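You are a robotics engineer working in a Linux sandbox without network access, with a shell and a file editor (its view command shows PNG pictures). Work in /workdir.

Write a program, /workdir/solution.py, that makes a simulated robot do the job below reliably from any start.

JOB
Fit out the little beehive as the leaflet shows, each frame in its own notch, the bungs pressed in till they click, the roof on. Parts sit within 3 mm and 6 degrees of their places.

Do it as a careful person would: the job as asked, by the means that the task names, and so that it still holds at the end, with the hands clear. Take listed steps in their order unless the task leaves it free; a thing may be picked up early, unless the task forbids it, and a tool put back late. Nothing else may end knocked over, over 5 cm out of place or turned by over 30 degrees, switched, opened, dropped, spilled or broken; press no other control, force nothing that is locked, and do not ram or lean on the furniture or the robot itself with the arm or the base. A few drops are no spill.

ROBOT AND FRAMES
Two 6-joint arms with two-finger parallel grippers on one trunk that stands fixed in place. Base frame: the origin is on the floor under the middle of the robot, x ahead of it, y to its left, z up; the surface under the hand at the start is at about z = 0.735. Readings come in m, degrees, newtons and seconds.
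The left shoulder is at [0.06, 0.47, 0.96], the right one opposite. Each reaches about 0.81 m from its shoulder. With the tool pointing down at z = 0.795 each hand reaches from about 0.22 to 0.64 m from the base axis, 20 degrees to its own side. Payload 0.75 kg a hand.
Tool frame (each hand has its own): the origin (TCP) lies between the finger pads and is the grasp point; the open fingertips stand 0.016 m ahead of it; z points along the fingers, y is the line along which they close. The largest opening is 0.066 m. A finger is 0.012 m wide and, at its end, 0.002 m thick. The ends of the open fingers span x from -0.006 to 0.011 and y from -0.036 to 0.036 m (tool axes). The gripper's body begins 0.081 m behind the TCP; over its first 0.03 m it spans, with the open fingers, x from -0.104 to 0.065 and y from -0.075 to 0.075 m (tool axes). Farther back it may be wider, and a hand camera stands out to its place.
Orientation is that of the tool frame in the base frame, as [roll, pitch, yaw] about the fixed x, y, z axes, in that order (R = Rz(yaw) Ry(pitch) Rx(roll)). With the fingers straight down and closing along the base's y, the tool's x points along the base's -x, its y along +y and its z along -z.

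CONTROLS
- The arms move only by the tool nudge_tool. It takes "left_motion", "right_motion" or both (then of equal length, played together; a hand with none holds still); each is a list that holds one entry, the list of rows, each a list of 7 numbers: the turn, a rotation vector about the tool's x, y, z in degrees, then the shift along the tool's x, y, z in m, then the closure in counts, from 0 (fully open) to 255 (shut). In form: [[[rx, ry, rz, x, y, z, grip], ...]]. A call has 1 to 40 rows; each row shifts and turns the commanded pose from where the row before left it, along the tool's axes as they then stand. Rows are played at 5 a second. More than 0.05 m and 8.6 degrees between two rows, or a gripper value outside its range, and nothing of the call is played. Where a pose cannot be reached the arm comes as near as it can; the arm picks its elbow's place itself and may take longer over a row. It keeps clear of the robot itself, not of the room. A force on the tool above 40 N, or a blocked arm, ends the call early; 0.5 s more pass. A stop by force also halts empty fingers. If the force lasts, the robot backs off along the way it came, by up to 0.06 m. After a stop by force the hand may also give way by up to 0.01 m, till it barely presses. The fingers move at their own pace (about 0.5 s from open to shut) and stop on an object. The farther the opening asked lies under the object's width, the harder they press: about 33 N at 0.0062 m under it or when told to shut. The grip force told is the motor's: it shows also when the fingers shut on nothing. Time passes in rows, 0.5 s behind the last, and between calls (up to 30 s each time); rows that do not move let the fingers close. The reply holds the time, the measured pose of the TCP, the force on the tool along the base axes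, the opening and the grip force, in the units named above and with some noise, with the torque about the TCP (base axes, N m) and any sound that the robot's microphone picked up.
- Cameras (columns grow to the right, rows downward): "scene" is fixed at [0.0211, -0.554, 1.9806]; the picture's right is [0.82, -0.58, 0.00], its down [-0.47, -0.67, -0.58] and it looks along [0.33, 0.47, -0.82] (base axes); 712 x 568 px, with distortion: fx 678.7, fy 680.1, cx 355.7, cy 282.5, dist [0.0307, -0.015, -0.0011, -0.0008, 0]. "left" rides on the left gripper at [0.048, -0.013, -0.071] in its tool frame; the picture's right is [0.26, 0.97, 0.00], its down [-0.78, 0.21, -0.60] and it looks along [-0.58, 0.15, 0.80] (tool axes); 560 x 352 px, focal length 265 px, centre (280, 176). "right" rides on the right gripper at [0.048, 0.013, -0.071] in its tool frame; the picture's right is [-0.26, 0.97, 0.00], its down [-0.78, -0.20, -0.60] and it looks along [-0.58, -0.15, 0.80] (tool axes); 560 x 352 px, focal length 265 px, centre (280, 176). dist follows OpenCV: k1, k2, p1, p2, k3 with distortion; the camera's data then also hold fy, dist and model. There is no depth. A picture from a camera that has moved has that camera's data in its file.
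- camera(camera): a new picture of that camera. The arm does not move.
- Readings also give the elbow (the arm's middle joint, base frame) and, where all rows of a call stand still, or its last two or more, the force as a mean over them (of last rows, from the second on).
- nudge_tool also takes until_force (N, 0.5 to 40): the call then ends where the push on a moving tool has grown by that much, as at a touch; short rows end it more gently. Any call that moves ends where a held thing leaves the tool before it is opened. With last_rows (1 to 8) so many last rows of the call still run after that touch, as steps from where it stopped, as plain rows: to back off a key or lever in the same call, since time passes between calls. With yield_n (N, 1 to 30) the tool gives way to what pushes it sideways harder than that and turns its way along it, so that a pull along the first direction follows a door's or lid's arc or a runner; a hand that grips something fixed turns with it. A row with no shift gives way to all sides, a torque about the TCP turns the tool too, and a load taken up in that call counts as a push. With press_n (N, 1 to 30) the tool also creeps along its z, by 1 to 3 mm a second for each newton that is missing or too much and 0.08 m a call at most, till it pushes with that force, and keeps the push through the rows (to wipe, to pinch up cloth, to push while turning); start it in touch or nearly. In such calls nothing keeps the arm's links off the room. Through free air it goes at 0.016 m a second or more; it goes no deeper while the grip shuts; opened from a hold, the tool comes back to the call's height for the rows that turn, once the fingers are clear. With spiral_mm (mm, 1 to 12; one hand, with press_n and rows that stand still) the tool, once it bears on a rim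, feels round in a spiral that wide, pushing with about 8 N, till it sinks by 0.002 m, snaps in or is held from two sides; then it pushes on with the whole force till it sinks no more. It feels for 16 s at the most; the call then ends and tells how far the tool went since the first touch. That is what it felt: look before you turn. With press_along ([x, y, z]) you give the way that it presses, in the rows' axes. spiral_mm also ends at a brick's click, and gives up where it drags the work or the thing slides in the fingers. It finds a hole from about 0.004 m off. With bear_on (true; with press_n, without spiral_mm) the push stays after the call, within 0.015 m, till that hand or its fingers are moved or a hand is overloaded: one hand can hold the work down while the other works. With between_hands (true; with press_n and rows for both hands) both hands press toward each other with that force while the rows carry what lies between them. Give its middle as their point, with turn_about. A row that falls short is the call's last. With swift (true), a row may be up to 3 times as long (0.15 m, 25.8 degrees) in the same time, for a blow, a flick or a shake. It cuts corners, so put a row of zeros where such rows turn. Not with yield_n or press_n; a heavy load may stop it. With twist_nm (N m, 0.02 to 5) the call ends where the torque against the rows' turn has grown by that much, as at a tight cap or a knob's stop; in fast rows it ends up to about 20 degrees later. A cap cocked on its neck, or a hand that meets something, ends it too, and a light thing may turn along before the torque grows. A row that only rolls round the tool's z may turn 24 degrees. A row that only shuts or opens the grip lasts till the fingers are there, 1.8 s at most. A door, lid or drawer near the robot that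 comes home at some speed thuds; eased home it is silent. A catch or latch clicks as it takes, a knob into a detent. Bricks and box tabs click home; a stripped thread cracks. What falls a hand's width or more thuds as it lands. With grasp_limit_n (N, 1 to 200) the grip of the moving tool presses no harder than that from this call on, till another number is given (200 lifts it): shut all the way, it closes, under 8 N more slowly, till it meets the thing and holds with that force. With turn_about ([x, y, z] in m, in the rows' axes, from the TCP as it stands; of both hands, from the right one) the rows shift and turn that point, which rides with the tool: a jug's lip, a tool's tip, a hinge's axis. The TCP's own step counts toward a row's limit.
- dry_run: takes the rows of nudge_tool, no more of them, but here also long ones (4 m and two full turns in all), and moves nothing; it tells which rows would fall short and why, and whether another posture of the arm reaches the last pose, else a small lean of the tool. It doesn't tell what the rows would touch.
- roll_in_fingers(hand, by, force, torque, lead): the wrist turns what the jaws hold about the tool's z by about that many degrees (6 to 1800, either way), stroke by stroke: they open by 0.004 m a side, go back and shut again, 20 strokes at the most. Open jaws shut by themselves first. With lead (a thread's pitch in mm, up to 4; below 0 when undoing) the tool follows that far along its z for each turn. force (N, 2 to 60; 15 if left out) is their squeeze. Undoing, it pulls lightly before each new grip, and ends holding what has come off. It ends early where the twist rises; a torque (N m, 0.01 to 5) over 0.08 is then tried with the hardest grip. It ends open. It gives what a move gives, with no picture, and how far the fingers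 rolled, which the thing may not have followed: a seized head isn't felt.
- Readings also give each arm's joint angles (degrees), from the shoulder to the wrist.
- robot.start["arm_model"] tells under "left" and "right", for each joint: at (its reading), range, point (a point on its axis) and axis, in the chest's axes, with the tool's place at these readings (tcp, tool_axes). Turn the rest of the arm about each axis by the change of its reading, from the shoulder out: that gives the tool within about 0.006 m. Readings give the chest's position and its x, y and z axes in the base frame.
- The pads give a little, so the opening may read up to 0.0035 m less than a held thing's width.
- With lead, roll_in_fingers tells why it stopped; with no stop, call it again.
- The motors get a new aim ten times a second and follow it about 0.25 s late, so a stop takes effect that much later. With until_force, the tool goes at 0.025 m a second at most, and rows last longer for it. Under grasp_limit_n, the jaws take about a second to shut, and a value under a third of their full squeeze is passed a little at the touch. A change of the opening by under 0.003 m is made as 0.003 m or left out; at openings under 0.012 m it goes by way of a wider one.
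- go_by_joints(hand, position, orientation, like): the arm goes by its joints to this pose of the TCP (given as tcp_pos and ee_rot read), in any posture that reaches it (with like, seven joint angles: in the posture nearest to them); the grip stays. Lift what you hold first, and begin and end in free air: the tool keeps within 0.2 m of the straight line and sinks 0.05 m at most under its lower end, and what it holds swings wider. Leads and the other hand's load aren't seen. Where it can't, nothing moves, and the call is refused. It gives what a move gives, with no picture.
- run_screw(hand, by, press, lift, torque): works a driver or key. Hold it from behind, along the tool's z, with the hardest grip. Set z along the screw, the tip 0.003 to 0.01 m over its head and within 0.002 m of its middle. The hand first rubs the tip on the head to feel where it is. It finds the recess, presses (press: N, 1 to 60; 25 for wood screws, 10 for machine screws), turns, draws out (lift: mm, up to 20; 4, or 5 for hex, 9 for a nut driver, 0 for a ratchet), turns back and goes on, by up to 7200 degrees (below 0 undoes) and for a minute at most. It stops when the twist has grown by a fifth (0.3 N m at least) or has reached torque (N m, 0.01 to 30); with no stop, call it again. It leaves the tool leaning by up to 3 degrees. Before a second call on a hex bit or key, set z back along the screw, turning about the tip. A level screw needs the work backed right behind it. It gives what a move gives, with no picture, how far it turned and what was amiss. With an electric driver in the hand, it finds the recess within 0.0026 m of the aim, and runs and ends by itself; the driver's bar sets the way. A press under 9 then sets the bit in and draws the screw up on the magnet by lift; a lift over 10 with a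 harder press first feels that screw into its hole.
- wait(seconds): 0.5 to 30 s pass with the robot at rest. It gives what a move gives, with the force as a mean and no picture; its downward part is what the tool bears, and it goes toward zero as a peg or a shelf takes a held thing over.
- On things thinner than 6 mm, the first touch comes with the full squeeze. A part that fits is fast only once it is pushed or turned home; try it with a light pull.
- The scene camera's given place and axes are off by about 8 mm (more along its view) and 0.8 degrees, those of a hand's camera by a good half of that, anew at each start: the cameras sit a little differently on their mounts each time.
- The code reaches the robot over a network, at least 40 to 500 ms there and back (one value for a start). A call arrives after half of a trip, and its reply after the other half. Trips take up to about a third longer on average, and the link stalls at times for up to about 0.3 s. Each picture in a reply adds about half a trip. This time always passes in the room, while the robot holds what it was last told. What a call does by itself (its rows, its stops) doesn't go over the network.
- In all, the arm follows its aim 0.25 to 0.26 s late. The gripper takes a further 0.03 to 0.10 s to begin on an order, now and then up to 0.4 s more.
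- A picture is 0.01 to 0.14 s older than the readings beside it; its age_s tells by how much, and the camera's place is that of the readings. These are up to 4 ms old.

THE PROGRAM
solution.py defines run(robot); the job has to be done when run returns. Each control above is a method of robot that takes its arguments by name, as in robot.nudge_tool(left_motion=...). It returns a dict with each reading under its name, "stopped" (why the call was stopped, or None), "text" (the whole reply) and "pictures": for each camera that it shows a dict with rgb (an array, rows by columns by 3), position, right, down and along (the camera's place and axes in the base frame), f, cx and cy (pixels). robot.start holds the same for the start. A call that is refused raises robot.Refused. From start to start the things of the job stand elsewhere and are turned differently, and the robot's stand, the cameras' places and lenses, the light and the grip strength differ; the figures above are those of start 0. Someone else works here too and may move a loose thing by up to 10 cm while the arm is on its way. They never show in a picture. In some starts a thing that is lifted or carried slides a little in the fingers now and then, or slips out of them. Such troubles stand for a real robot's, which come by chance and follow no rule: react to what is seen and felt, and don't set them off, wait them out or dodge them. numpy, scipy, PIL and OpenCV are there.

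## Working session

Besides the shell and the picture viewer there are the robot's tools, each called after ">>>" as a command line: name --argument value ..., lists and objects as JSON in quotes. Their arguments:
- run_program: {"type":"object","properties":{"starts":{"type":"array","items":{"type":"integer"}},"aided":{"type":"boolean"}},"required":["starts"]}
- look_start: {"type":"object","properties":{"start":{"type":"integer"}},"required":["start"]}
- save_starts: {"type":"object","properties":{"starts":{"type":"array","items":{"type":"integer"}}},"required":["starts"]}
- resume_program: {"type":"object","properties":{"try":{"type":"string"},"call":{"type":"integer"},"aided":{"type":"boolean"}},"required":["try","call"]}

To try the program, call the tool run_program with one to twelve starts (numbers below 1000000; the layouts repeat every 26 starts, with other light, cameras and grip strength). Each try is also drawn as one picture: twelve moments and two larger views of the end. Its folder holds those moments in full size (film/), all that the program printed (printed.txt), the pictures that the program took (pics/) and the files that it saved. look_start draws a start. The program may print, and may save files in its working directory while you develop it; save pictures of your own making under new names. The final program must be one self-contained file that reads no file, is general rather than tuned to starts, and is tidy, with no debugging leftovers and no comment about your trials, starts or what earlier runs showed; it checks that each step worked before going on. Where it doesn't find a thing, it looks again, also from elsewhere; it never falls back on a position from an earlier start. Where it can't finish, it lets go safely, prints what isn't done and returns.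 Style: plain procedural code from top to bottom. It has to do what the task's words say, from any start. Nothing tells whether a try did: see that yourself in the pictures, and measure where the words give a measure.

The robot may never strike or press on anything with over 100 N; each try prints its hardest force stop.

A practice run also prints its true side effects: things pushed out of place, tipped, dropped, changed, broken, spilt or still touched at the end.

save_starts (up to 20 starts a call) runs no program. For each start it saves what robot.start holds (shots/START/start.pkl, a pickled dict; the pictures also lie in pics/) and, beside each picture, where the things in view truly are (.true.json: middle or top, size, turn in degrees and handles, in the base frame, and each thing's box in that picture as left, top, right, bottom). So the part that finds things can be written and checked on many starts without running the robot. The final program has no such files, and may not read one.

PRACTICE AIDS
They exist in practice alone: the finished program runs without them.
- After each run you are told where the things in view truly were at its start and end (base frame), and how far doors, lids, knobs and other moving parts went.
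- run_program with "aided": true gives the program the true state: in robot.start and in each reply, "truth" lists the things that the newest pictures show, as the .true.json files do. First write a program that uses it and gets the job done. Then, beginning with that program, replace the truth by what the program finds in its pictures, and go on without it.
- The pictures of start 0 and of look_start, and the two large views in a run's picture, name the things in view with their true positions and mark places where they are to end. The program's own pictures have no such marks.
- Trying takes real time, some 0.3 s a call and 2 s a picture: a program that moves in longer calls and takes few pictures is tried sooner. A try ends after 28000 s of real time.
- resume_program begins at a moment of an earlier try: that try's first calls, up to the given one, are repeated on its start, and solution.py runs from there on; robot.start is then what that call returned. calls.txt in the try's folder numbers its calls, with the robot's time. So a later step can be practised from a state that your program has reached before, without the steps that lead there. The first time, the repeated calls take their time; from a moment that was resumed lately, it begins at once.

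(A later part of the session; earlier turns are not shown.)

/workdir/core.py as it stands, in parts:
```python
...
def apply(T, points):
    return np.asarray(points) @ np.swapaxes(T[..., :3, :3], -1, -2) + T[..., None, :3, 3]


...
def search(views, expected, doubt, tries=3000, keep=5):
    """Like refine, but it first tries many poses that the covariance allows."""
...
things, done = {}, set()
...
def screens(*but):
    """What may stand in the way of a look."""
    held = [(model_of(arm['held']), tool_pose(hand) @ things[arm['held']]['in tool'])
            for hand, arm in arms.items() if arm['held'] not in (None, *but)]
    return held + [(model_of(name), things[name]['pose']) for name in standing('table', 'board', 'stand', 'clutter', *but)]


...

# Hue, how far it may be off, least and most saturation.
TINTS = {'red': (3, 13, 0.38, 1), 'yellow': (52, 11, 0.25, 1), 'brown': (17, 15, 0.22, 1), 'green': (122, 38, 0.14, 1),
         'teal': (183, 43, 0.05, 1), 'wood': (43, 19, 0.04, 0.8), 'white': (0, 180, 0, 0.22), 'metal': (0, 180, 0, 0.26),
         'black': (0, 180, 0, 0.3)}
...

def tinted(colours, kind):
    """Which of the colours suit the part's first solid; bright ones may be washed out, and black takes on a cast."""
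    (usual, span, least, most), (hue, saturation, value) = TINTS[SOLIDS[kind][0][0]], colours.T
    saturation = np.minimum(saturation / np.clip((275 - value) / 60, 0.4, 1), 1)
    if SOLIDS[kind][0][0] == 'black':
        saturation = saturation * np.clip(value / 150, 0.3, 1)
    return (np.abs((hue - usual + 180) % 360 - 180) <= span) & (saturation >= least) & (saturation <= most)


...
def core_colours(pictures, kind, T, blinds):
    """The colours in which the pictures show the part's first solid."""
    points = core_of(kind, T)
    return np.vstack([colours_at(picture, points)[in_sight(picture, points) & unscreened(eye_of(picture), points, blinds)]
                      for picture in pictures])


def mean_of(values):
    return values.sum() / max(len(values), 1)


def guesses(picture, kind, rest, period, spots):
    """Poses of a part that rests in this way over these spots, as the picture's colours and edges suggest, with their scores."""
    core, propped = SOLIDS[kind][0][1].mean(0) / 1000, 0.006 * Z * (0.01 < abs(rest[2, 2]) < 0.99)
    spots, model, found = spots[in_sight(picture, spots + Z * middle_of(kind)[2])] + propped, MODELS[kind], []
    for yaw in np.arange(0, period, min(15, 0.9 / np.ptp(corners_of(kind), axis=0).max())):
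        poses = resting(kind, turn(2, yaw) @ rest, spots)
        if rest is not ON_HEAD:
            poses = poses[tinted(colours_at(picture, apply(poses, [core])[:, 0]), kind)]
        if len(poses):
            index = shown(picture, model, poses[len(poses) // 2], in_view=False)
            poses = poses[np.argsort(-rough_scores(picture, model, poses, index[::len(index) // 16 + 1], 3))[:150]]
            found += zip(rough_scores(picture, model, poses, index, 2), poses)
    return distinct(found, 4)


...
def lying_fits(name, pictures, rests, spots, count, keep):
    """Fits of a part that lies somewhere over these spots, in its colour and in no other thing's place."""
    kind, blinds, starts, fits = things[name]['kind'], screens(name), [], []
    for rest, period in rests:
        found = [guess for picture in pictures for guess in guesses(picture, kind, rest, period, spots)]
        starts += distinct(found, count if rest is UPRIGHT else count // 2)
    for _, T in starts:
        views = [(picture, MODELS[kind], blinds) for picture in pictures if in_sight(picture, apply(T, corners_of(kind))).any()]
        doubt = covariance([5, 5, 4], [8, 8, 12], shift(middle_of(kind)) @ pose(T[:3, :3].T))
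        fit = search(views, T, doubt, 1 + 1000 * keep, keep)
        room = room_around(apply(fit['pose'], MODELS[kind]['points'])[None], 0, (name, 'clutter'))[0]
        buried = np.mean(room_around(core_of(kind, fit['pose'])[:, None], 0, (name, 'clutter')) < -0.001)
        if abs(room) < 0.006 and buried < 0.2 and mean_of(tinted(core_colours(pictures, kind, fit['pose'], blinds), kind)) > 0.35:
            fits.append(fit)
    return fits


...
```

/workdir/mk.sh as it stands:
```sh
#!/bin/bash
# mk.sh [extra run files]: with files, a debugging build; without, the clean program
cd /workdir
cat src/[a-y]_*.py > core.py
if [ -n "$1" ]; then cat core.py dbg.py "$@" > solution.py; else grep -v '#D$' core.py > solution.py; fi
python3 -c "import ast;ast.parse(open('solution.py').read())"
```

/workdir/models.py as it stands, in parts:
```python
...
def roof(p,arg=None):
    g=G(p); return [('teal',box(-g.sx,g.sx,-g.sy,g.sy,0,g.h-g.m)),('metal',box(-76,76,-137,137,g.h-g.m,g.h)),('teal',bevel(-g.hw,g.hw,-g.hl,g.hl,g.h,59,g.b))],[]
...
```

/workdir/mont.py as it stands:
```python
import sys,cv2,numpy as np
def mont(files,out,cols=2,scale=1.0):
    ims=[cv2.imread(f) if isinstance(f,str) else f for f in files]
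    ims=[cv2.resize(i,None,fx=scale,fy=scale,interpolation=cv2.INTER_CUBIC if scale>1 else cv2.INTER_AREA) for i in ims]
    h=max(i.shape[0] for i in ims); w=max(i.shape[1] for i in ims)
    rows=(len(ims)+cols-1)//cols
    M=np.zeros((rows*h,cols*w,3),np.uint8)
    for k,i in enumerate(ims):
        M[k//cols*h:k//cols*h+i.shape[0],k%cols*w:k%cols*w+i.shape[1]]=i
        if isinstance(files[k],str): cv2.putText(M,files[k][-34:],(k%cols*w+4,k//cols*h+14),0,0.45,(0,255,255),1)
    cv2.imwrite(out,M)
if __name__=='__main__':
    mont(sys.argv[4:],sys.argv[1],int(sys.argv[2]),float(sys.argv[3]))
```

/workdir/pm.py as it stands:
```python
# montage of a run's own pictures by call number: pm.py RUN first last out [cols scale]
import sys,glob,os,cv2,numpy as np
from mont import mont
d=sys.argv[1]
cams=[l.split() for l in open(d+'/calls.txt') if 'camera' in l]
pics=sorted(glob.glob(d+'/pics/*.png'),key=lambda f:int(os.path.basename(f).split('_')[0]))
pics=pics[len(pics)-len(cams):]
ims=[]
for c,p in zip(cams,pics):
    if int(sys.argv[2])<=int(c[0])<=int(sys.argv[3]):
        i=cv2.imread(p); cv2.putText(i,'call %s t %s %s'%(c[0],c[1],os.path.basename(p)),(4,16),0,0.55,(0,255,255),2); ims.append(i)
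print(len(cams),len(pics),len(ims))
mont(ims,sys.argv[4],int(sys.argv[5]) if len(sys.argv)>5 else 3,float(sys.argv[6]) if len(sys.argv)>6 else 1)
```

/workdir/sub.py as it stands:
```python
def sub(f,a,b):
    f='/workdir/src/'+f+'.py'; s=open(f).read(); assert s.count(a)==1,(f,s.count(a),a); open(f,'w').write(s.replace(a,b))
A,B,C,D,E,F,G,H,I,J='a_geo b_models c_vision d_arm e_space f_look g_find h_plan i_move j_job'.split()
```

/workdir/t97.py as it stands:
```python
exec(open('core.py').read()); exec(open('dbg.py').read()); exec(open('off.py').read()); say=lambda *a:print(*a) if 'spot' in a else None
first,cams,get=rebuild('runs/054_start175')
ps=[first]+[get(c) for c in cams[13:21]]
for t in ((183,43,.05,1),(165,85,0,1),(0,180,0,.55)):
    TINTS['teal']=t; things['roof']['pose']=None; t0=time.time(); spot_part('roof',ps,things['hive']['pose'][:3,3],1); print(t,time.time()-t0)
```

```bash
cd /workdir; python - <<'EOF'
from sub import *
sub(G,"# Hue, how far it may be off, least and most saturation.","# Hue, how far it may be off, least and most saturation. Pale colours take on any hue under a camera's cast.")
sub(G,"'teal': (183, 43, 0.05, 1)","'teal': (0, 180, 0, 0.6)")
sub(G,"def tinted(colours, kind):","def tinted(colours, kind, leeway=1):")
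sub(G,"    return (np.abs((hue - usual + 180) % 360 - 180) <= span) & (saturation >= least) & (saturation <= most)\n",
"    off = np.abs((hue - usual + 180) % 360 - 180)\n    return (off <= span * leeway) & (saturation >= least / leeway) & (saturation <= most * leeway)\n")
sub(G,"def guesses(picture, kind, rest, period, spots):","def guesses(picture, kind, rest, period, spots, leeway):")
sub(G,"apply(poses, [core])[:, 0]), kind)]","apply(poses, [core])[:, 0]), kind, leeway)]")
sub(G,'''in its colour and in no other thing's place."""
    kind, blinds, starts, fits = things[name]['kind'], screens(name), [], []
''','''in its colour and in no other thing's place. With each
    search that was in vain, the colour may be farther off."""
    kind, blinds, starts, fits = things[name]['kind'], screens(name), [], []
    leeway = 1 + things[name].get('searches', 0) / 2
''')
sub(G,"guesses(picture, kind, rest, period, spots)]","guesses(picture, kind, rest, period, spots, leeway)]")
sub(G,"""        if abs(room) < 0.006 and buried < 0.2 and mean_of(tinted(core_colours(pictures, kind, fit['pose'], blinds), kind)) > 0.35:
""","""        suiting = mean_of(tinted(core_colours(pictures, kind, fit['pose'], blinds), kind, leeway))
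        if abs(room) < 0.006 and buried < 0.2 and suiting > 0.35:
""")
EOF
./mk.sh; timeout 570 python t51.py roof '*' > v/roof.txt; wc -l v/roof.txt; grep -c "NOT FOUND" v/roof.txt; python - <<'EOF'
import re
L=open('/workdir/v/roof.txt').read().strip().split('\n')
print('max err',max(float(re.search(r'err (\S+)',l).group(1)) for l in L if 'err' in l),'max t',max(int(re.search(r' (\d+)s ',l).group(1)) for l in L))
print('good',sorted(re.search(r"good \['(\S+)",l).group(1) for l in L)[:5],'bad',sorted(m.group(1) for l in L for m in [re.search(r"bad \['(\S+ \S+)",l)] if m)[-5:])
EOF
```

```text
42 v/roof.txt
1
max err 3.0 max t 12
good ['0.54', '0.56', '0.61', '0.63', '0.63'] bad ['0.62 n951', '0.63 n1521', '0.63 n683', '0.65 n1530', '0.66 n1328']
```

```bash
cd /workdir; grep -E "wait" runs/054_start177/calls.txt | awk '{printf "%s ", $1}'; echo; awk '$1>55 && $1<150' runs/054_start177/calls.txt | awk '{printf "%s%s ", $1,substr($4,1,1)}'; python pm.py runs/054_start177 66 116 v/m.png 3 0.9
```

```text
133 198 261 321 381 444 508 570 631 633 1087 
56n 57c 58n 59n 60c 61n 62c 63n 64n 65n 66n 67n 68n 69n 70c 71n 72c 73n 74n 75n 76n 77n 78n 79c 80n 81c 82n 83n 84n 85n 86n 87n 88n 89c 90n 91c 92n 93n 94n 95n 96n 97n 98n 99c 100n 101c 102n 103n 104n 105n 106n 107n 108n 109n 110c 111n 112c 113n 114n 115n 116n 117n 118n 119n 120c 121n 122c 123n 124n 125n 126n 127n 128n 129n 130n 131c 132n 133w 134n 135c 136n 137n 138n 139n 140n 141n 142n 143c 144n 145c 146n 147n 148n 149n 324 324 10
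```

View /workdir/v/m.png

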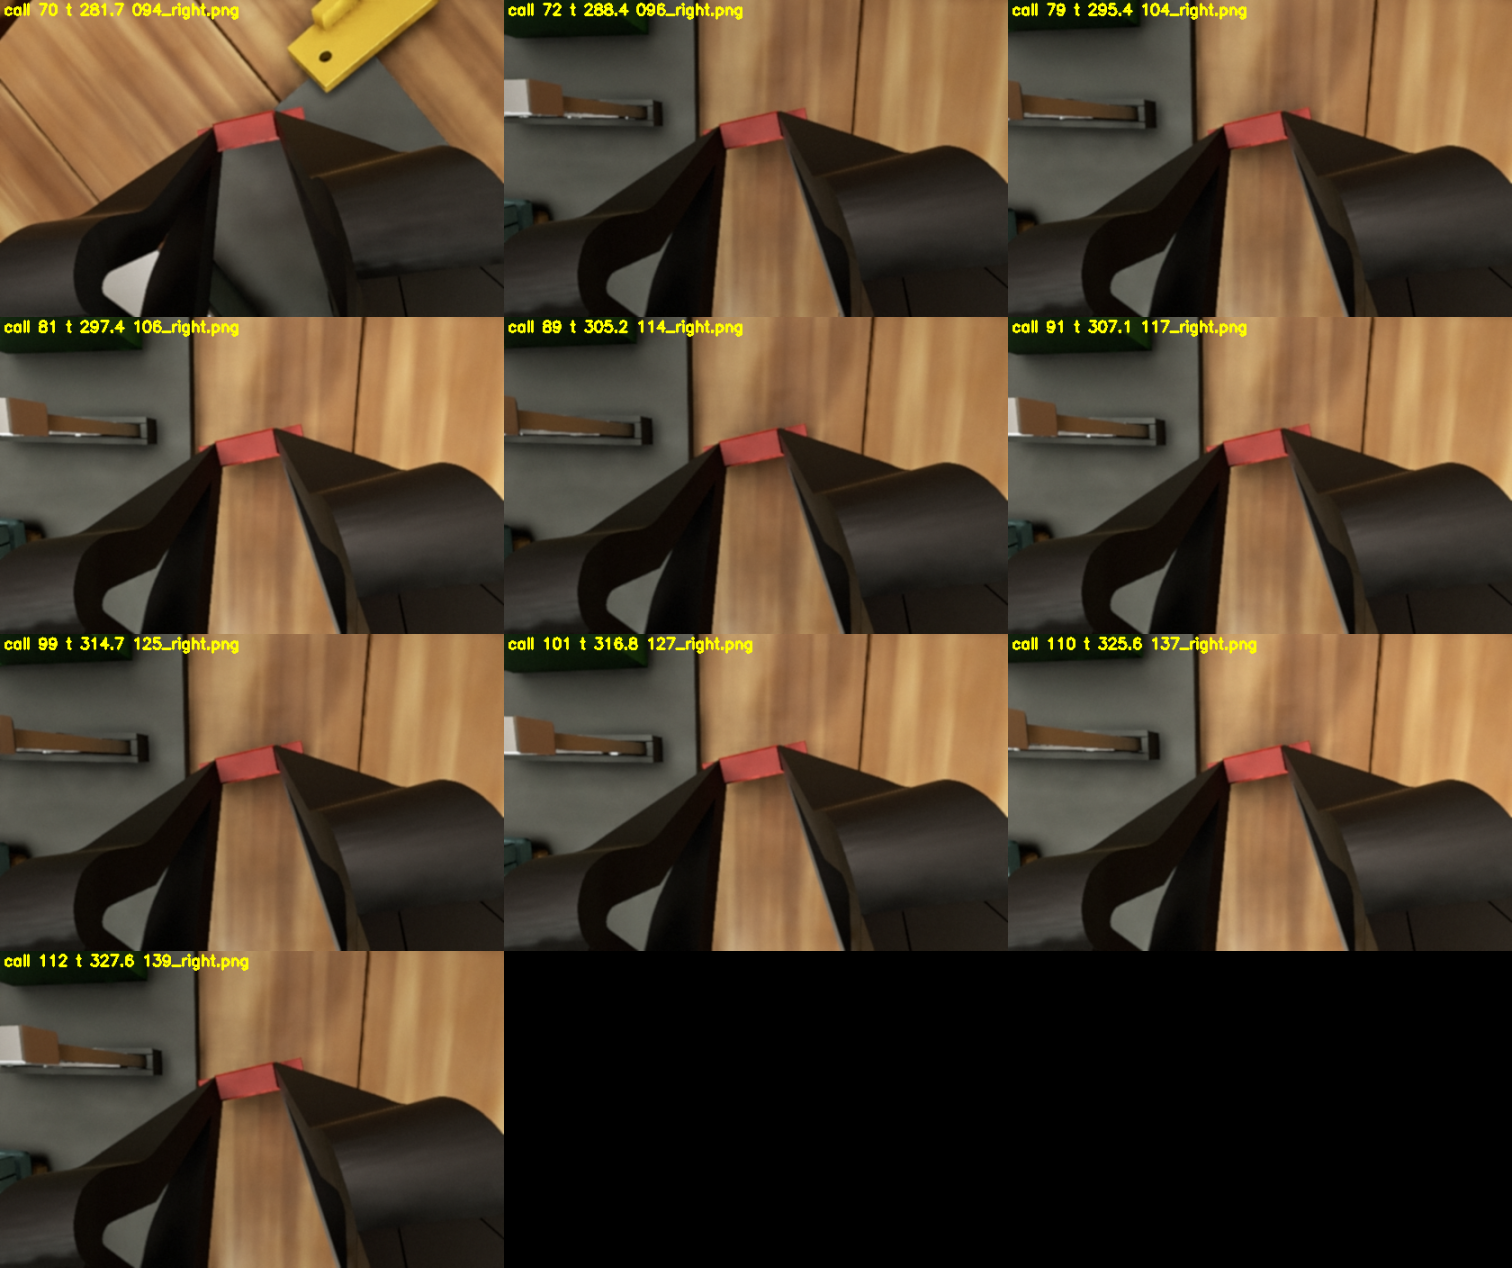

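```bash
cd /workdir && ls -la && cat mk.sh && wc -l solution.py src/* && diff solution.py v/solution_054.py; tail -50 v/roof.txt
```

```text
total 812
drwxr-xr-x   8 agent agent  4096 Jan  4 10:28 .
drwxr-xr-x  22 root  root   4096 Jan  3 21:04 ..
-rw-r--r--   1 agent agent  2816 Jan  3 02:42 bundle.py
-rw-r--r--   1 agent agent 99773 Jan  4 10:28 core.py
-rw-r--r--   1 agent agent  4331 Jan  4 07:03 dbg.py
-rw-r--r--   1 agent agent  1397 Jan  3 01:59 dyn.py
-rw-r--r--   1 agent agent   734 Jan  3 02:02 dyn2.py
-rw-r--r--   1 agent agent  1233 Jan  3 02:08 dyn3.py
-rw-r--r--   1 agent agent  3854 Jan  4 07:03 e1.py
-rw-r--r--   1 agent agent  2063 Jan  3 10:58 ev.py
-rw-r--r--   1 agent agent  1497 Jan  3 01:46 explore_head.py
-rw-r--r--   1 agent agent   662 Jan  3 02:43 fing.py
-rw-r--r--   1 agent agent  3511 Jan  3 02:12 head2.py
-rw-r--r--   1 agent agent  6178 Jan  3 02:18 head3.py
-rw-r--r--   1 agent agent  1784 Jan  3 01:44 k0.py
-rw-r--r--   1 agent agent  2169 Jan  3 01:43 kin.py
-rwxr-xr-x   1 agent agent   305 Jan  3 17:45 mk.sh
-rw-r--r--   1 agent agent  6824 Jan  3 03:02 models.py
-rw-r--r--   1 agent agent   733 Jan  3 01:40 mont.py
-rw-r--r--   1 agent agent  1386 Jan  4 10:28 off.py
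-rw-r--r--   1 agent agent  3333 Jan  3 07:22 pfit.py
drwxr-xr-x   2 agent agent  4096 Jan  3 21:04 pics
-rw-r--r--   1 agent agent   910 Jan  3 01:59 plot.py
-rw-r--r--   1 agent agent   714 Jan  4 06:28 pm.py
drwxr-xr-x 196 agent agent  4096 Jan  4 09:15 runs
drwxr-xr-x  30 agent agent  4096 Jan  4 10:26 shots
-rw-r--r--   1 agent agent   445 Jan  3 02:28 show.py
-rw-r--r--   1 agent agent 97449 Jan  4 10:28 solution.py
drwxr-xr-x   2 agent agent  4096 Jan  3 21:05 src
drwxr-xr-x   3 agent agent  4096 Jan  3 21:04 start0
-rw-r--r--   1 agent agent   240 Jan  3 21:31 sub.py
-rw-r--r--   1 agent agent   671 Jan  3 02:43 t1.py
-rw-r--r--   1 agent agent  1205 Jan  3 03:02 t10.py
-rw-r--r--   1 agent agent  1290 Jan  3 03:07 t11.py
-rw-r--r--   1 agent agent  1515 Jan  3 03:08 t12.py
-rw-r--r--   1 agent agent   800 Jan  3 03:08 t13.py
-rw-r--r--   1 agent agent   997 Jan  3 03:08 t14.py
-rw-r--r--   1 agent agent  2281 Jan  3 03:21 t15.py
-rw-r--r--   1 agent agent  1009 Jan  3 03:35 t16.py
-rw-r--r--   1 agent agent   360 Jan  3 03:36 t17.py
-rw-r--r--   1 agent agent   693 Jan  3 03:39 t18.py
-rw-r--r--   1 agent agent   616 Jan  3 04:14 t19.py
-rw-r--r--   1 agent agent  2060 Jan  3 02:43 t2.py
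-rw-r--r--   1 agent agent   749 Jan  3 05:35 t20.py
-rw-r--r--   1 agent agent   258 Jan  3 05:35 t21.py
-rw-r--r--   1 agent agent   585 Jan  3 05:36 t22.py
-rw-r--r--   1 agent agent   294 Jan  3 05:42 t23.py
-rw-r--r--   1 agent agent  1864 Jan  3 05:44 t24.py
-rw-r--r--   1 agent agent  1247 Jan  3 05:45 t25.py
-rw-r--r--   1 agent agent   739 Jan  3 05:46 t26.py
-rw-r--r--   1 agent agent  1353 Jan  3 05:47 t27.py
-rw-r--r--   1 agent agent   940 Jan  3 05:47 t28.py
-rw-r--r--   1 agent agent   890 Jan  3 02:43 t3.py
-rw-r--r--   1 agent agent  2424 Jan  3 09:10 t30.py
-rw-r--r--   1 agent agent   636 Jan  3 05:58 t31.py
-rw-r--r--   1 agent agent   367 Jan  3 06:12 t32.py
-rw-r--r--   1 agent agent  1430 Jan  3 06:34 t33.py
-rw-r--r--   1 agent agent   765 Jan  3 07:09 t34.py
-rw-r--r--   1 agent agent  1044 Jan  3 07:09 t35.py
-rw-r--r--   1 agent agent   519 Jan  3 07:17 t36.py
-rw-r--r--   1 agent agent   900 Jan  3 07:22 t37.py
-rw-r--r--   1 agent agent  1509 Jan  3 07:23 t38.py
-rw-r--r--   1 agent agent  2758 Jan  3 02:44 t4.py
-rw-r--r--   1 agent agent   525 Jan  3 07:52 t40.py
-rw-r--r--   1 agent agent   974 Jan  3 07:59 t41.py
-rw-r--r--   1 agent agent   422 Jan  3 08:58 t42.py
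-rw-r--r--   1 agent agent  2260 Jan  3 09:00 t43.py
-rw-r--r--   1 agent agent  1149 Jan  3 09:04 t44.py
-rw-r--r--   1 agent agent   611 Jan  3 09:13 t45.py
-rw-r--r--   1 agent agent  1004 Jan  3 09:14 t46.py
-rw-r--r--   1 agent agent   750 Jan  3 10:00 t47.py
-rw-r--r--   1 agent agent   975 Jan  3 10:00 t48.py
-rw-r--r--   1 agent agent  2261 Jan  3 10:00 t49.py
-rw-r--r--   1 agent agent  1673 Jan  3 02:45 t5.py
-rw-r--r--   1 agent agent   638 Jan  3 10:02 t50.py
-rw-r--r--   1 agent agent  2033 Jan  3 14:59 t51.py
-rw-r--r--   1 agent agent   876 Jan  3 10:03 t52.py
-rw-r--r--   1 agent agent   769 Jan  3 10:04 t53.py
-rw-r--r--   1 agent agent  1385 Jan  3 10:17 t54.py
-rw-r--r--   1 agent agent   443 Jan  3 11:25 t55.py
-rw-r--r--   1 agent agent   688 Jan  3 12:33 t56.py
-rw-r--r--   1 agent agent  1189 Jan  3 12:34 t57.py
-rw-r--r--   1 agent agent  1074 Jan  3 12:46 t58.py
-rw-r--r--   1 agent agent  1581 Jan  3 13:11 t59.py
-rw-r--r--   1 agent agent   624 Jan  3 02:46 t6.py
-rw-r--r--   1 agent agent   530 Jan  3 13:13 t60.py
-rw-r--r--   1 agent agent   411 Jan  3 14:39 t61.py
-rw-r--r--   1 agent agent  1351 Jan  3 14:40 t62.py
-rw-r--r--   1 agent agent   487 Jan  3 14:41 t63.py
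-rw-r--r--   1 agent agent  2639 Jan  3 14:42 t64.py
-rw-r--r--   1 agent agent  1340 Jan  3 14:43 t65.py
-rw-r--r--   1 agent agent  1045 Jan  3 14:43 t66.py
-rw-r--r--   1 agent agent   758 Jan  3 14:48 t67.py
-rw-r--r--   1 agent agent   914 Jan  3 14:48 t68.py
-rw-r--r--   1 agent agent   560 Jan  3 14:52 t69.py
-rw-r--r--   1 agent agent   692 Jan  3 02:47 t7.py
-rw-r--r--   1 agent agent  1600 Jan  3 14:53 t70.py
-rw-r--r--   1 agent agent  1143 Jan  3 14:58 t71.py
-rw-r--r--   1 agent agent  1570 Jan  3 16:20 t72.py
-rw-r--r--   1 agent agent   685 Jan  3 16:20 t73.py
-rw-r--r--   1 agent agent   691 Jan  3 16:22 t74.py
-rw-r--r--   1 agent agent   713 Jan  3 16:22 t75.py
-rw-r--r--   1 agent agent  1190 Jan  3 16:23 t76.py
-rw-r--r--   1 agent agent  1054 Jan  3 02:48 t8.py
-rw-r--r--   1 agent agent   444 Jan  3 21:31 t80.py
-rw-r--r--   1 agent agent   911 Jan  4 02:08 t81.py
-rw-r--r--   1 agent agent  1257 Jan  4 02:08 t82.py
-rw-r--r--   1 agent agent  1463 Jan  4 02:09 t83.py
-rw-r--r--   1 agent agent  1564 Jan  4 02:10 t84.py
-rw-r--r--   1 agent agent  1618 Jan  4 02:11 t85.py
-rw-r--r--   1 agent agent  1277 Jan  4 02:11 t86.py
-rw-r--r--   1 agent agent  1489 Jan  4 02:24 t87.py
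-rw-r--r--   1 agent agent   494 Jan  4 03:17 t88.py
-rw-r--r--   1 agent agent  1265 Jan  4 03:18 t89.py
-rw-r--r--   1 agent agent  1750 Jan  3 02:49 t9.py
-rw-r--r--   1 agent agent   780 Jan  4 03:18 t90.py
-rw-r--r--   1 agent agent   780 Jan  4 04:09 t91.py
-rw-r--r--   1 agent agent  2218 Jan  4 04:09 t92.py
-rw-r--r--   1 agent agent  1767 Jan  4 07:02 t93.py
-rw-r--r--   1 agent agent   448 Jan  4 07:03 t94.py
-rw-r--r--   1 agent agent  1622 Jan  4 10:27 t95.py
-rw-r--r--   1 agent agent  1043 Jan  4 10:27 t96.py
-rw-r--r--   1 agent agent   419 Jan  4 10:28 t97.py
-rw-r--r--   1 agent agent   831 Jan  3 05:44 tr.py
-rw-r--r--   1 agent agent   761 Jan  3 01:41 truth.py
drwxr-xr-x  16 agent agent  4096 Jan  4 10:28 v
-rw-r--r--   1 agent agent  9200 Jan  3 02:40 vis.py
-rw-r--r--   1 agent agent   804 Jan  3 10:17 vw.py
-rw-r--r--   1 agent agent  1713 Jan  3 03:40 x1.py
-rw-r--r--   1 agent agent  1237 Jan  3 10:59 x10.py
-rw-r--r--   1 agent agent  2006 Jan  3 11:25 x11.py
-rw-r--r--   1 agent agent  1693 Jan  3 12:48 x12.py
-rw-r--r--   1 agent agent   286 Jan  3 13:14 x13.py
-rw-r--r--   1 agent agent    81 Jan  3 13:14 x13a.py
-rw-r--r--   1 agent agent   638 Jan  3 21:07 x14.py
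-rw-r--r--   1 agent agent  2238 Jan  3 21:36 x15.py
-rw-r--r--   1 agent agent   569 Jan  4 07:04 x16.py
-rw-r--r--   1 agent agent   738 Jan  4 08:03 x17.py
-rw-r--r--   1 agent agent   490 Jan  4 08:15 x18.py
-rw-r--r--   1 agent agent  1368 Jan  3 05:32 x2.py
-rw-r--r--   1 agent agent  1133 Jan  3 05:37 x3.py
-rw-r--r--   1 agent agent   778 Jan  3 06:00 x4.py
-rw-r--r--   1 agent agent   606 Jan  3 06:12 x5.py
-rw-r--r--   1 agent agent  3101 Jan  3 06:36 x6.py
-rw-r--r--   1 agent agent  1873 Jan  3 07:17 x7.py
-rw-r--r--   1 agent agent   557 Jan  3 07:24 x8.py
-rw-r--r--   1 agent agent  1887 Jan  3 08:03 x9.py
-rw-r--r--   1 agent agent    73 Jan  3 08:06 xr.py
-rw-r--r--   1 agent agent   598 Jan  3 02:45 zoom.py
#!/bin/bash
# mk.sh [extra run files]: with files, a debugging build; without, the clean program
cd /workdir
cat src/[a-y]_*.py > core.py
if [ -n "$1" ]; then cat core.py dbg.py "$@" > solution.py; else grep -v '#D$' core.py > solution.py; fi
python3 -c "import ast;ast.parse(open('solution.py').read())"
  1923 solution.py
    88 src/a_geo.py
   156 src/b_models.py
   175 src/c_vision.py
   169 src/d_arm.py
   135 src/e_space.py
   161 src/f_look.py
   352 src/g_find.py
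   222 src/h_plan.py
   330 src/i_move.py
   163 src/j_job.py
  3874 total
885c885
< # Hue, how far it may be off, least and most saturation. Pale colours take on any hue under a camera's cast.
---
> # Hue, how far it may be off, least and most saturation.
887c887
<          'teal': (0, 180, 0, 0.6), 'wood': (43, 19, 0.04, 0.8), 'white': (0, 180, 0, 0.22), 'metal': (0, 180, 0, 0.26),
---
>          'teal': (183, 43, 0.05, 1), 'wood': (43, 19, 0.04, 0.8), 'white': (0, 180, 0, 0.22), 'metal': (0, 180, 0, 0.26),
970c970
< def tinted(colours, kind, leeway=1):
---
> def tinted(colours, kind):
976,977c976
<     off = np.abs((hue - usual + 180) % 360 - 180)
<     return (off <= span * leeway) & (saturation >= least / leeway) & (saturation <= most * leeway)
---
>     return (np.abs((hue - usual + 180) % 360 - 180) <= span) & (saturation >= least) & (saturation <= most)
997c996
< def guesses(picture, kind, rest, period, spots, leeway):
---
> def guesses(picture, kind, rest, period, spots):
1004c1003
<             poses = poses[tinted(colours_at(picture, apply(poses, [core])[:, 0]), kind, leeway)]
---
>             poses = poses[tinted(colours_at(picture, apply(poses, [core])[:, 0]), kind)]
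1032,1033c1031
<     """Fits of a part that lies somewhere over these spots, in its colour and in no other thing's place. With each
<     search that was in vain, the colour may be farther off."""
---
>     """Fits of a part that lies somewhere over these spots, in its colour and in no other thing's place."""
1035d1032
<     leeway = 1 + things[name].get('searches', 0) / 2
1037c1034
<         found = [guess for picture in pictures for guess in guesses(picture, kind, rest, period, spots, leeway)]
---
>         found = [guess for picture in pictures for guess in guesses(picture, kind, rest, period, spots)]
1045,1046c1042
<         suiting = mean_of(tinted(core_colours(pictures, kind, fit['pose'], blinds), kind, leeway))
<         if abs(room) < 0.006 and buried < 0.2 and suiting > 0.35:
---
>         if abs(room) < 0.006 and buried < 0.2 and mean_of(tinted(core_colours(pictures, kind, fit['pose'], blinds), kind)) > 0.35:
019_start0 roof 9s err 2.7 tilt 0/[0] | good ['0.78 n1183 t1.00 up1.0'] bad ['0.34 n749 t0.52 up1.0']
019_start1 roof 8s err 1.5 tilt 0/[0] | good ['0.86 n737 t1.00 up1.0'] bad ['0.59 n725 t1.00 up1.0']
019_start10 roof 9s err 0.7 tilt 0/[0] | good ['0.81 n965 t1.00 up1.0'] bad ['0.62 n951 t1.00 up1.0']
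019_start13 roof 8s err 1.5 tilt 0/[0] | good ['0.82 n691 t1.00 up1.0'] bad ['0.63 n683 t1.00 up1.0']
019_start14 roof 8s err 1.5 tilt 1/[0] | good ['0.79 n871 t1.00 up1.0'] bad ['0.57 n849 t1.00 up1.0']
019_start17 roof 9s err 1.4 tilt 0/[0] | good ['0.78 n1131 t1.00 up1.0'] bad ['0.57 n1142 t1.00 up1.0']
019_start20 roof 9s err 2.0 tilt 0/[0] | good ['0.81 n872 t1.00 up1.0'] bad ['0.60 n824 t1.00 up1.0']
019_start21 roof 9s err 1.1 tilt 0/[0] | good ['0.82 n923 t1.00 up1.0'] bad ['0.40 n740 t0.72 up1.0']
019_start23 roof 9s err 1.2 tilt 0/[0] | good ['0.78 n1133 t1.00 up1.0'] bad ['0.44 n577 t0.30 up1.0']
019_start3 roof 9s err 1.2 tilt 0/[0] | good ['0.80 n965 t1.00 up1.0'] bad ['0.58 n1012 t1.00 up1.0']
019_start5 roof 9s err 1.5 tilt 0/[0] | good ['0.76 n1067 t1.00 up1.0'] bad ['0.36 n1199 t1.00 up1.0']
019_start8 roof 9s err 0.9 tilt 0/[0] | good ['0.80 n1013 t1.00 up1.0'] bad ['0.59 n993 t1.00 up1.0']
032_start2 roof 11s err 2.2 tilt 0/[0] | good ['0.84 n1596 t1.00 up1.0'] bad ['0.65 n1530 t1.00 up1.0']
032_start3 roof 11s err 1.2 tilt 0/[0] | good ['0.75 n942 t1.00 up1.0'] bad ['0.52 n971 t1.00 up1.0']
032_start4 roof 11s err 0.6 tilt 0/[0] | good ['0.75 n1264 t1.00 up1.0'] bad ['0.37 n1172 t0.72 up1.0']
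032_start7 roof 10s err 0.9 tilt 0/[0] | good ['0.75 n1045 t1.00 up1.0'] bad ['0.51 n1076 t1.00 up1.0']
032_start9 roof 11s err 1.9 tilt 1/[0] | good ['0.79 n1260 t1.00 up1.0'] bad ['0.30 n1465 t0.92 up1.0']
033_start0 roof 11s err 2.1 tilt 0/[0] | good ['0.63 n1725 t1.00 up1.0'] bad ['0.45 n1776 t1.00 up1.0']
033_start1 roof 11s err 1.5 tilt 0/[0] | good ['0.82 n1181 t1.00 up1.0'] bad ['0.51 n1105 t1.00 up1.0']
033_start2 roof 11s err 2.7 tilt 0/[0] | good ['0.81 n1588 t1.00 up1.0'] bad ['0.63 n1521 t1.00 up1.0']
033_start3 roof 10s err 1.5 tilt 0/[0] | good ['0.75 n1174 t1.00 up1.0'] bad ['0.49 n1097 t1.00 up1.0']
033_start9 roof 12s err 2.1 tilt 0/[0] | good ['0.76 n1433 t1.00 up1.0'] bad ['0.60 n1450 t1.00 up1.0']
037_start10 roof 12s err 0.8 tilt 0/[0] | good ['0.74 n1505 t1.00 up1.0'] bad ['0.54 n1398 t1.00 up1.0']
037_start13 roof 12s err 1.3 tilt 0/[0] | good ['0.70 n1514 t1.00 up1.0'] bad ['0.55 n1533 t1.00 up1.0']
037_start14 roof 11s err 0.8 tilt 0/[0] | good ['0.73 n1145 t1.00 up1.0'] bad ['0.31 n727 t0.98 up1.0']
037_start20 roof 11s err 2.0 tilt 1/[0] | good ['0.69 n1040 t1.00 up1.0'] bad ['0.52 n1053 t1.00 up1.0']
037_start21 roof 11s err 1.0 tilt 0/[0] | good ['0.71 n1396 t1.00 up1.0'] bad ['0.55 n1403 t1.00 up1.0']
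037_start23 roof 11s NOT FOUND | good ['0.54 n1496 t1.00 up1.0'] bad ['0.43 n1483 t1.00 up1.0']
037_start6 roof 11s err 0.7 tilt 3/[3] | good ['0.68 n1277 t1.00 up1.0'] bad ['0.53 n1319 t1.00 up1.0']
037_start8 roof 11s err 1.7 tilt 0/[0] | good ['0.64 n1602 t1.00 up1.0'] bad ['0.48 n1689 t1.00 up1.0']
040_start30 roof 11s err 0.6 tilt 0/[0] | good ['0.69 n907 t1.00 up1.0'] bad ['0.53 n898 t1.00 up1.0']
040_start31 roof 11s err 0.5 tilt 0/[0] | good ['0.56 n1355 t1.00 up1.0'] bad ['0.40 n1360 t1.00 up1.0']
040_start33 roof 12s err 0.6 tilt 0/[0] | good ['0.77 n1155 t1.00 up1.0'] bad ['0.33 n1179 t0.91 up1.0']
040_start34 roof 12s err 1.0 tilt 0/[0] | good ['0.75 n1675 t1.00 up1.0'] bad ['0.56 n1614 t1.00 up1.0']
040_start37 roof 11s err 2.0 tilt 1/[0] | good ['0.77 n1331 t1.00 up1.0'] bad ['0.57 n1337 t1.00 up1.0']
040_start38 roof 11s err 1.4 tilt 0/[0] | good ['0.64 n1375 t1.00 up1.0'] bad ['0.41 n1459 t1.00 up1.0']
040_start40 roof 12s err 1.1 tilt 0/[0] | good ['0.78 n1363 t1.00 up1.0'] bad ['0.66 n1328 t1.00 up1.0']
040_start41 roof 11s err 3.0 tilt 0/[0] | good ['0.70 n1234 t1.00 up1.0'] bad ['0.50 n1164 t1.00 up1.0']
040_start42 roof 11s err 0.9 tilt 0/[0] | good ['0.69 n1240 t1.00 up1.0'] bad ['0.55 n1264 t1.00 up1.0']
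040_start43 roof 11s err 0.9 tilt 0/[0] | good ['0.63 n1606 t1.00 up1.0'] bad ['0.44 n1535 t1.00 up1.0']
040_start44 roof 11s err 0.9 tilt 3/[3] | good ['0.61 n1649 t1.00 up1.0'] bad ['0.43 n1560 t1.00 up1.0']
040_start53 roof 10s err 1.6 tilt 0/[0] | good ['0.75 n1193 t1.00 up1.0'] bad ['0.52 n1179 t1.00 up1.0']
```

```bash
cd /workdir; cat t51.py; cat sub.py; cat off.py; cat t97.py
```

```text
# detector benchmark: t51.py names(comma) runs-glob 'old=>new'...
import sys,glob
src=open('core.py').read()
for a in sys.argv[3:]:
    x,y=a.split('=>'); assert x in src,x; src=src.replace(x,y)
exec(src); exec(open('dbg.py').read())
def note(*a): pass
from tr import true_things, truth
_refine=refine; FITS=[]
def refine(*a,**k):
    f=_refine(*a,**k); FITS.append(f); return f
want=sys.argv[1].split(',')
def prepare(path):
    D=load(path); s=int(path.split('start')[1][:-4]); H=things['hive']['pose']
    for n in list(things):
        if n not in ('hive','board','table','clutter','leaflet','stand'): del things[n]
    for n,k,_ in homes(): put_thing(n,k,None)
    pics=D['pics']
    for h in HANDS: arms[h]['held']=None
    global look_over
    look_over=lambda *a:[]
    spot_held_frames(None,pics)
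    return pics,true_things(truth(s%26),H),H
if __name__=='__main__':
  for path in sorted(sum((glob.glob('v/det/'+g+'.pkl') for g in sys.argv[2].split(',')),[])):
    pics,tt,H=prepare(path); out=[]
    for name in missing():
        k=things[name]['kind']
        def err(T): return min(np.linalg.norm(apply(T,[middle_of(k)])[0]-apply(U,[middle_of(k)])[0]) for kk,U,_ in tt if kk==k)*1000
        if k not in want and want!=['all']:
            if k in('roof','feeder','crown'): things[name].update(pose=[U for kk,U,_ in tt if kk==k][0])
            continue
        t=time.time(); FITS.clear(); blinds=screens(name)
        ok=spot_part(name,pics,H[:3,3]-0.1*X,1)
        F=sorted(FITS,key=merit,reverse=True)
        good=[f for f in F if err(f['pose'])<8]; bad=[f for f in F if err(f['pose'])>=8]
        sh=lambda f:'%.2f n%d t%.2f up%.1f'%(f['score'],f['count'],mean_of(tinted(core_colours(pics,k,f['pose'],blinds),k)),f['pose'][2,2])
        T=things[name]['pose']; tl=[tl for kk,U,tl in tt if kk==k]
        print(path[6:-4],k,'%.0fs'%(time.time()-t),'err %.1f tilt %.0f/%s'%(err(T),np.degrees(np.arccos(T[2,2])),tl) if ok else 'NOT FOUND','| good',[sh(f) for f in good[:1]],'bad',[sh(f) for f in bad[:1]],flush=True)
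def sub(f,a,b):
    f='/workdir/src/'+f+'.py'; s=open(f).read(); assert s.count(a)==1,(f,s.count(a),a); open(f,'w').write(s.replace(a,b))
A,B,C,D,E,F,G,H,I,J='a_geo b_models c_vision d_arm e_space f_look g_find h_plan i_move j_job'.split()
# offline rebuild of an unaided run's state from its saved pictures (needs shots/START/start.pkl)
import glob, json
def rebuild(d):
    S=pickle.load(open('shots/%s/start.pkl'%d.split('start')[-1],'rb'))
    class R: start=S
    start_arms(R)
    cams=[int(l.split()[0]) for l in open(d+'/calls.txt') if 'camera' in l]
    files=sorted(glob.glob(d+'/pics/*.png'),key=lambda f:int(os.path.basename(f).split('_')[0]))[-len(cams):]
    def get(call,width=OPEN):
        f=files[cams.index(call)]; cam=f.split('_')[-1][:-4]
        p=develop(dict(json.load(open(f[:-3]+'json')),rgb=cv2.imread(f)[...,::-1].copy())); p['camera']=cam
        if cam!='scene':
            a=arms[cam]; keep=dict(a); a.update(base=np.eye(4),offsets=np.zeros(6),flange=np.eye(4))
            q=joints_for(cam,inverse(a['given_camera']@p['view'])); a.update(keep,q=q,width=width)
            p.update(q=q,width=width); place_picture(p,cam)
        return p
    globals()['photograph']=lambda robot,camera:get(cams[0])
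    first=find_hive(None)
    for k,hand in enumerate(HANDS):
        ps=[get(c,w) for c,w in zip(cams[1+6*k:7+6*k],(OPEN,0.045,0.025,0.035,0.055,OPEN))]
        print(hand,calibrate_camera(hand,ps),sight_hive(hand,ps)); arms[hand]['open view']=ps[0]
    put_thing('stand','stand',arms[hand]['base'])
    for name,kind,_ in sum(leaflet(),[]): put_thing(name,kind,None)
    return first,cams,get
exec(open('core.py').read()); exec(open('dbg.py').read()); exec(open('off.py').read()); say=lambda *a:print(*a) if 'spot' in a else None
first,cams,get=rebuild('runs/054_start175')
ps=[first]+[get(c) for c in cams[13:21]]
for t in ((183,43,.05,1),(165,85,0,1),(0,180,0,.55)):
    TINTS['teal']=t; things['roof']['pose']=None; t0=time.time(); spot_part('roof',ps,things['hive']['pose'][:3,3],1); print(t,time.time()-t0)
```

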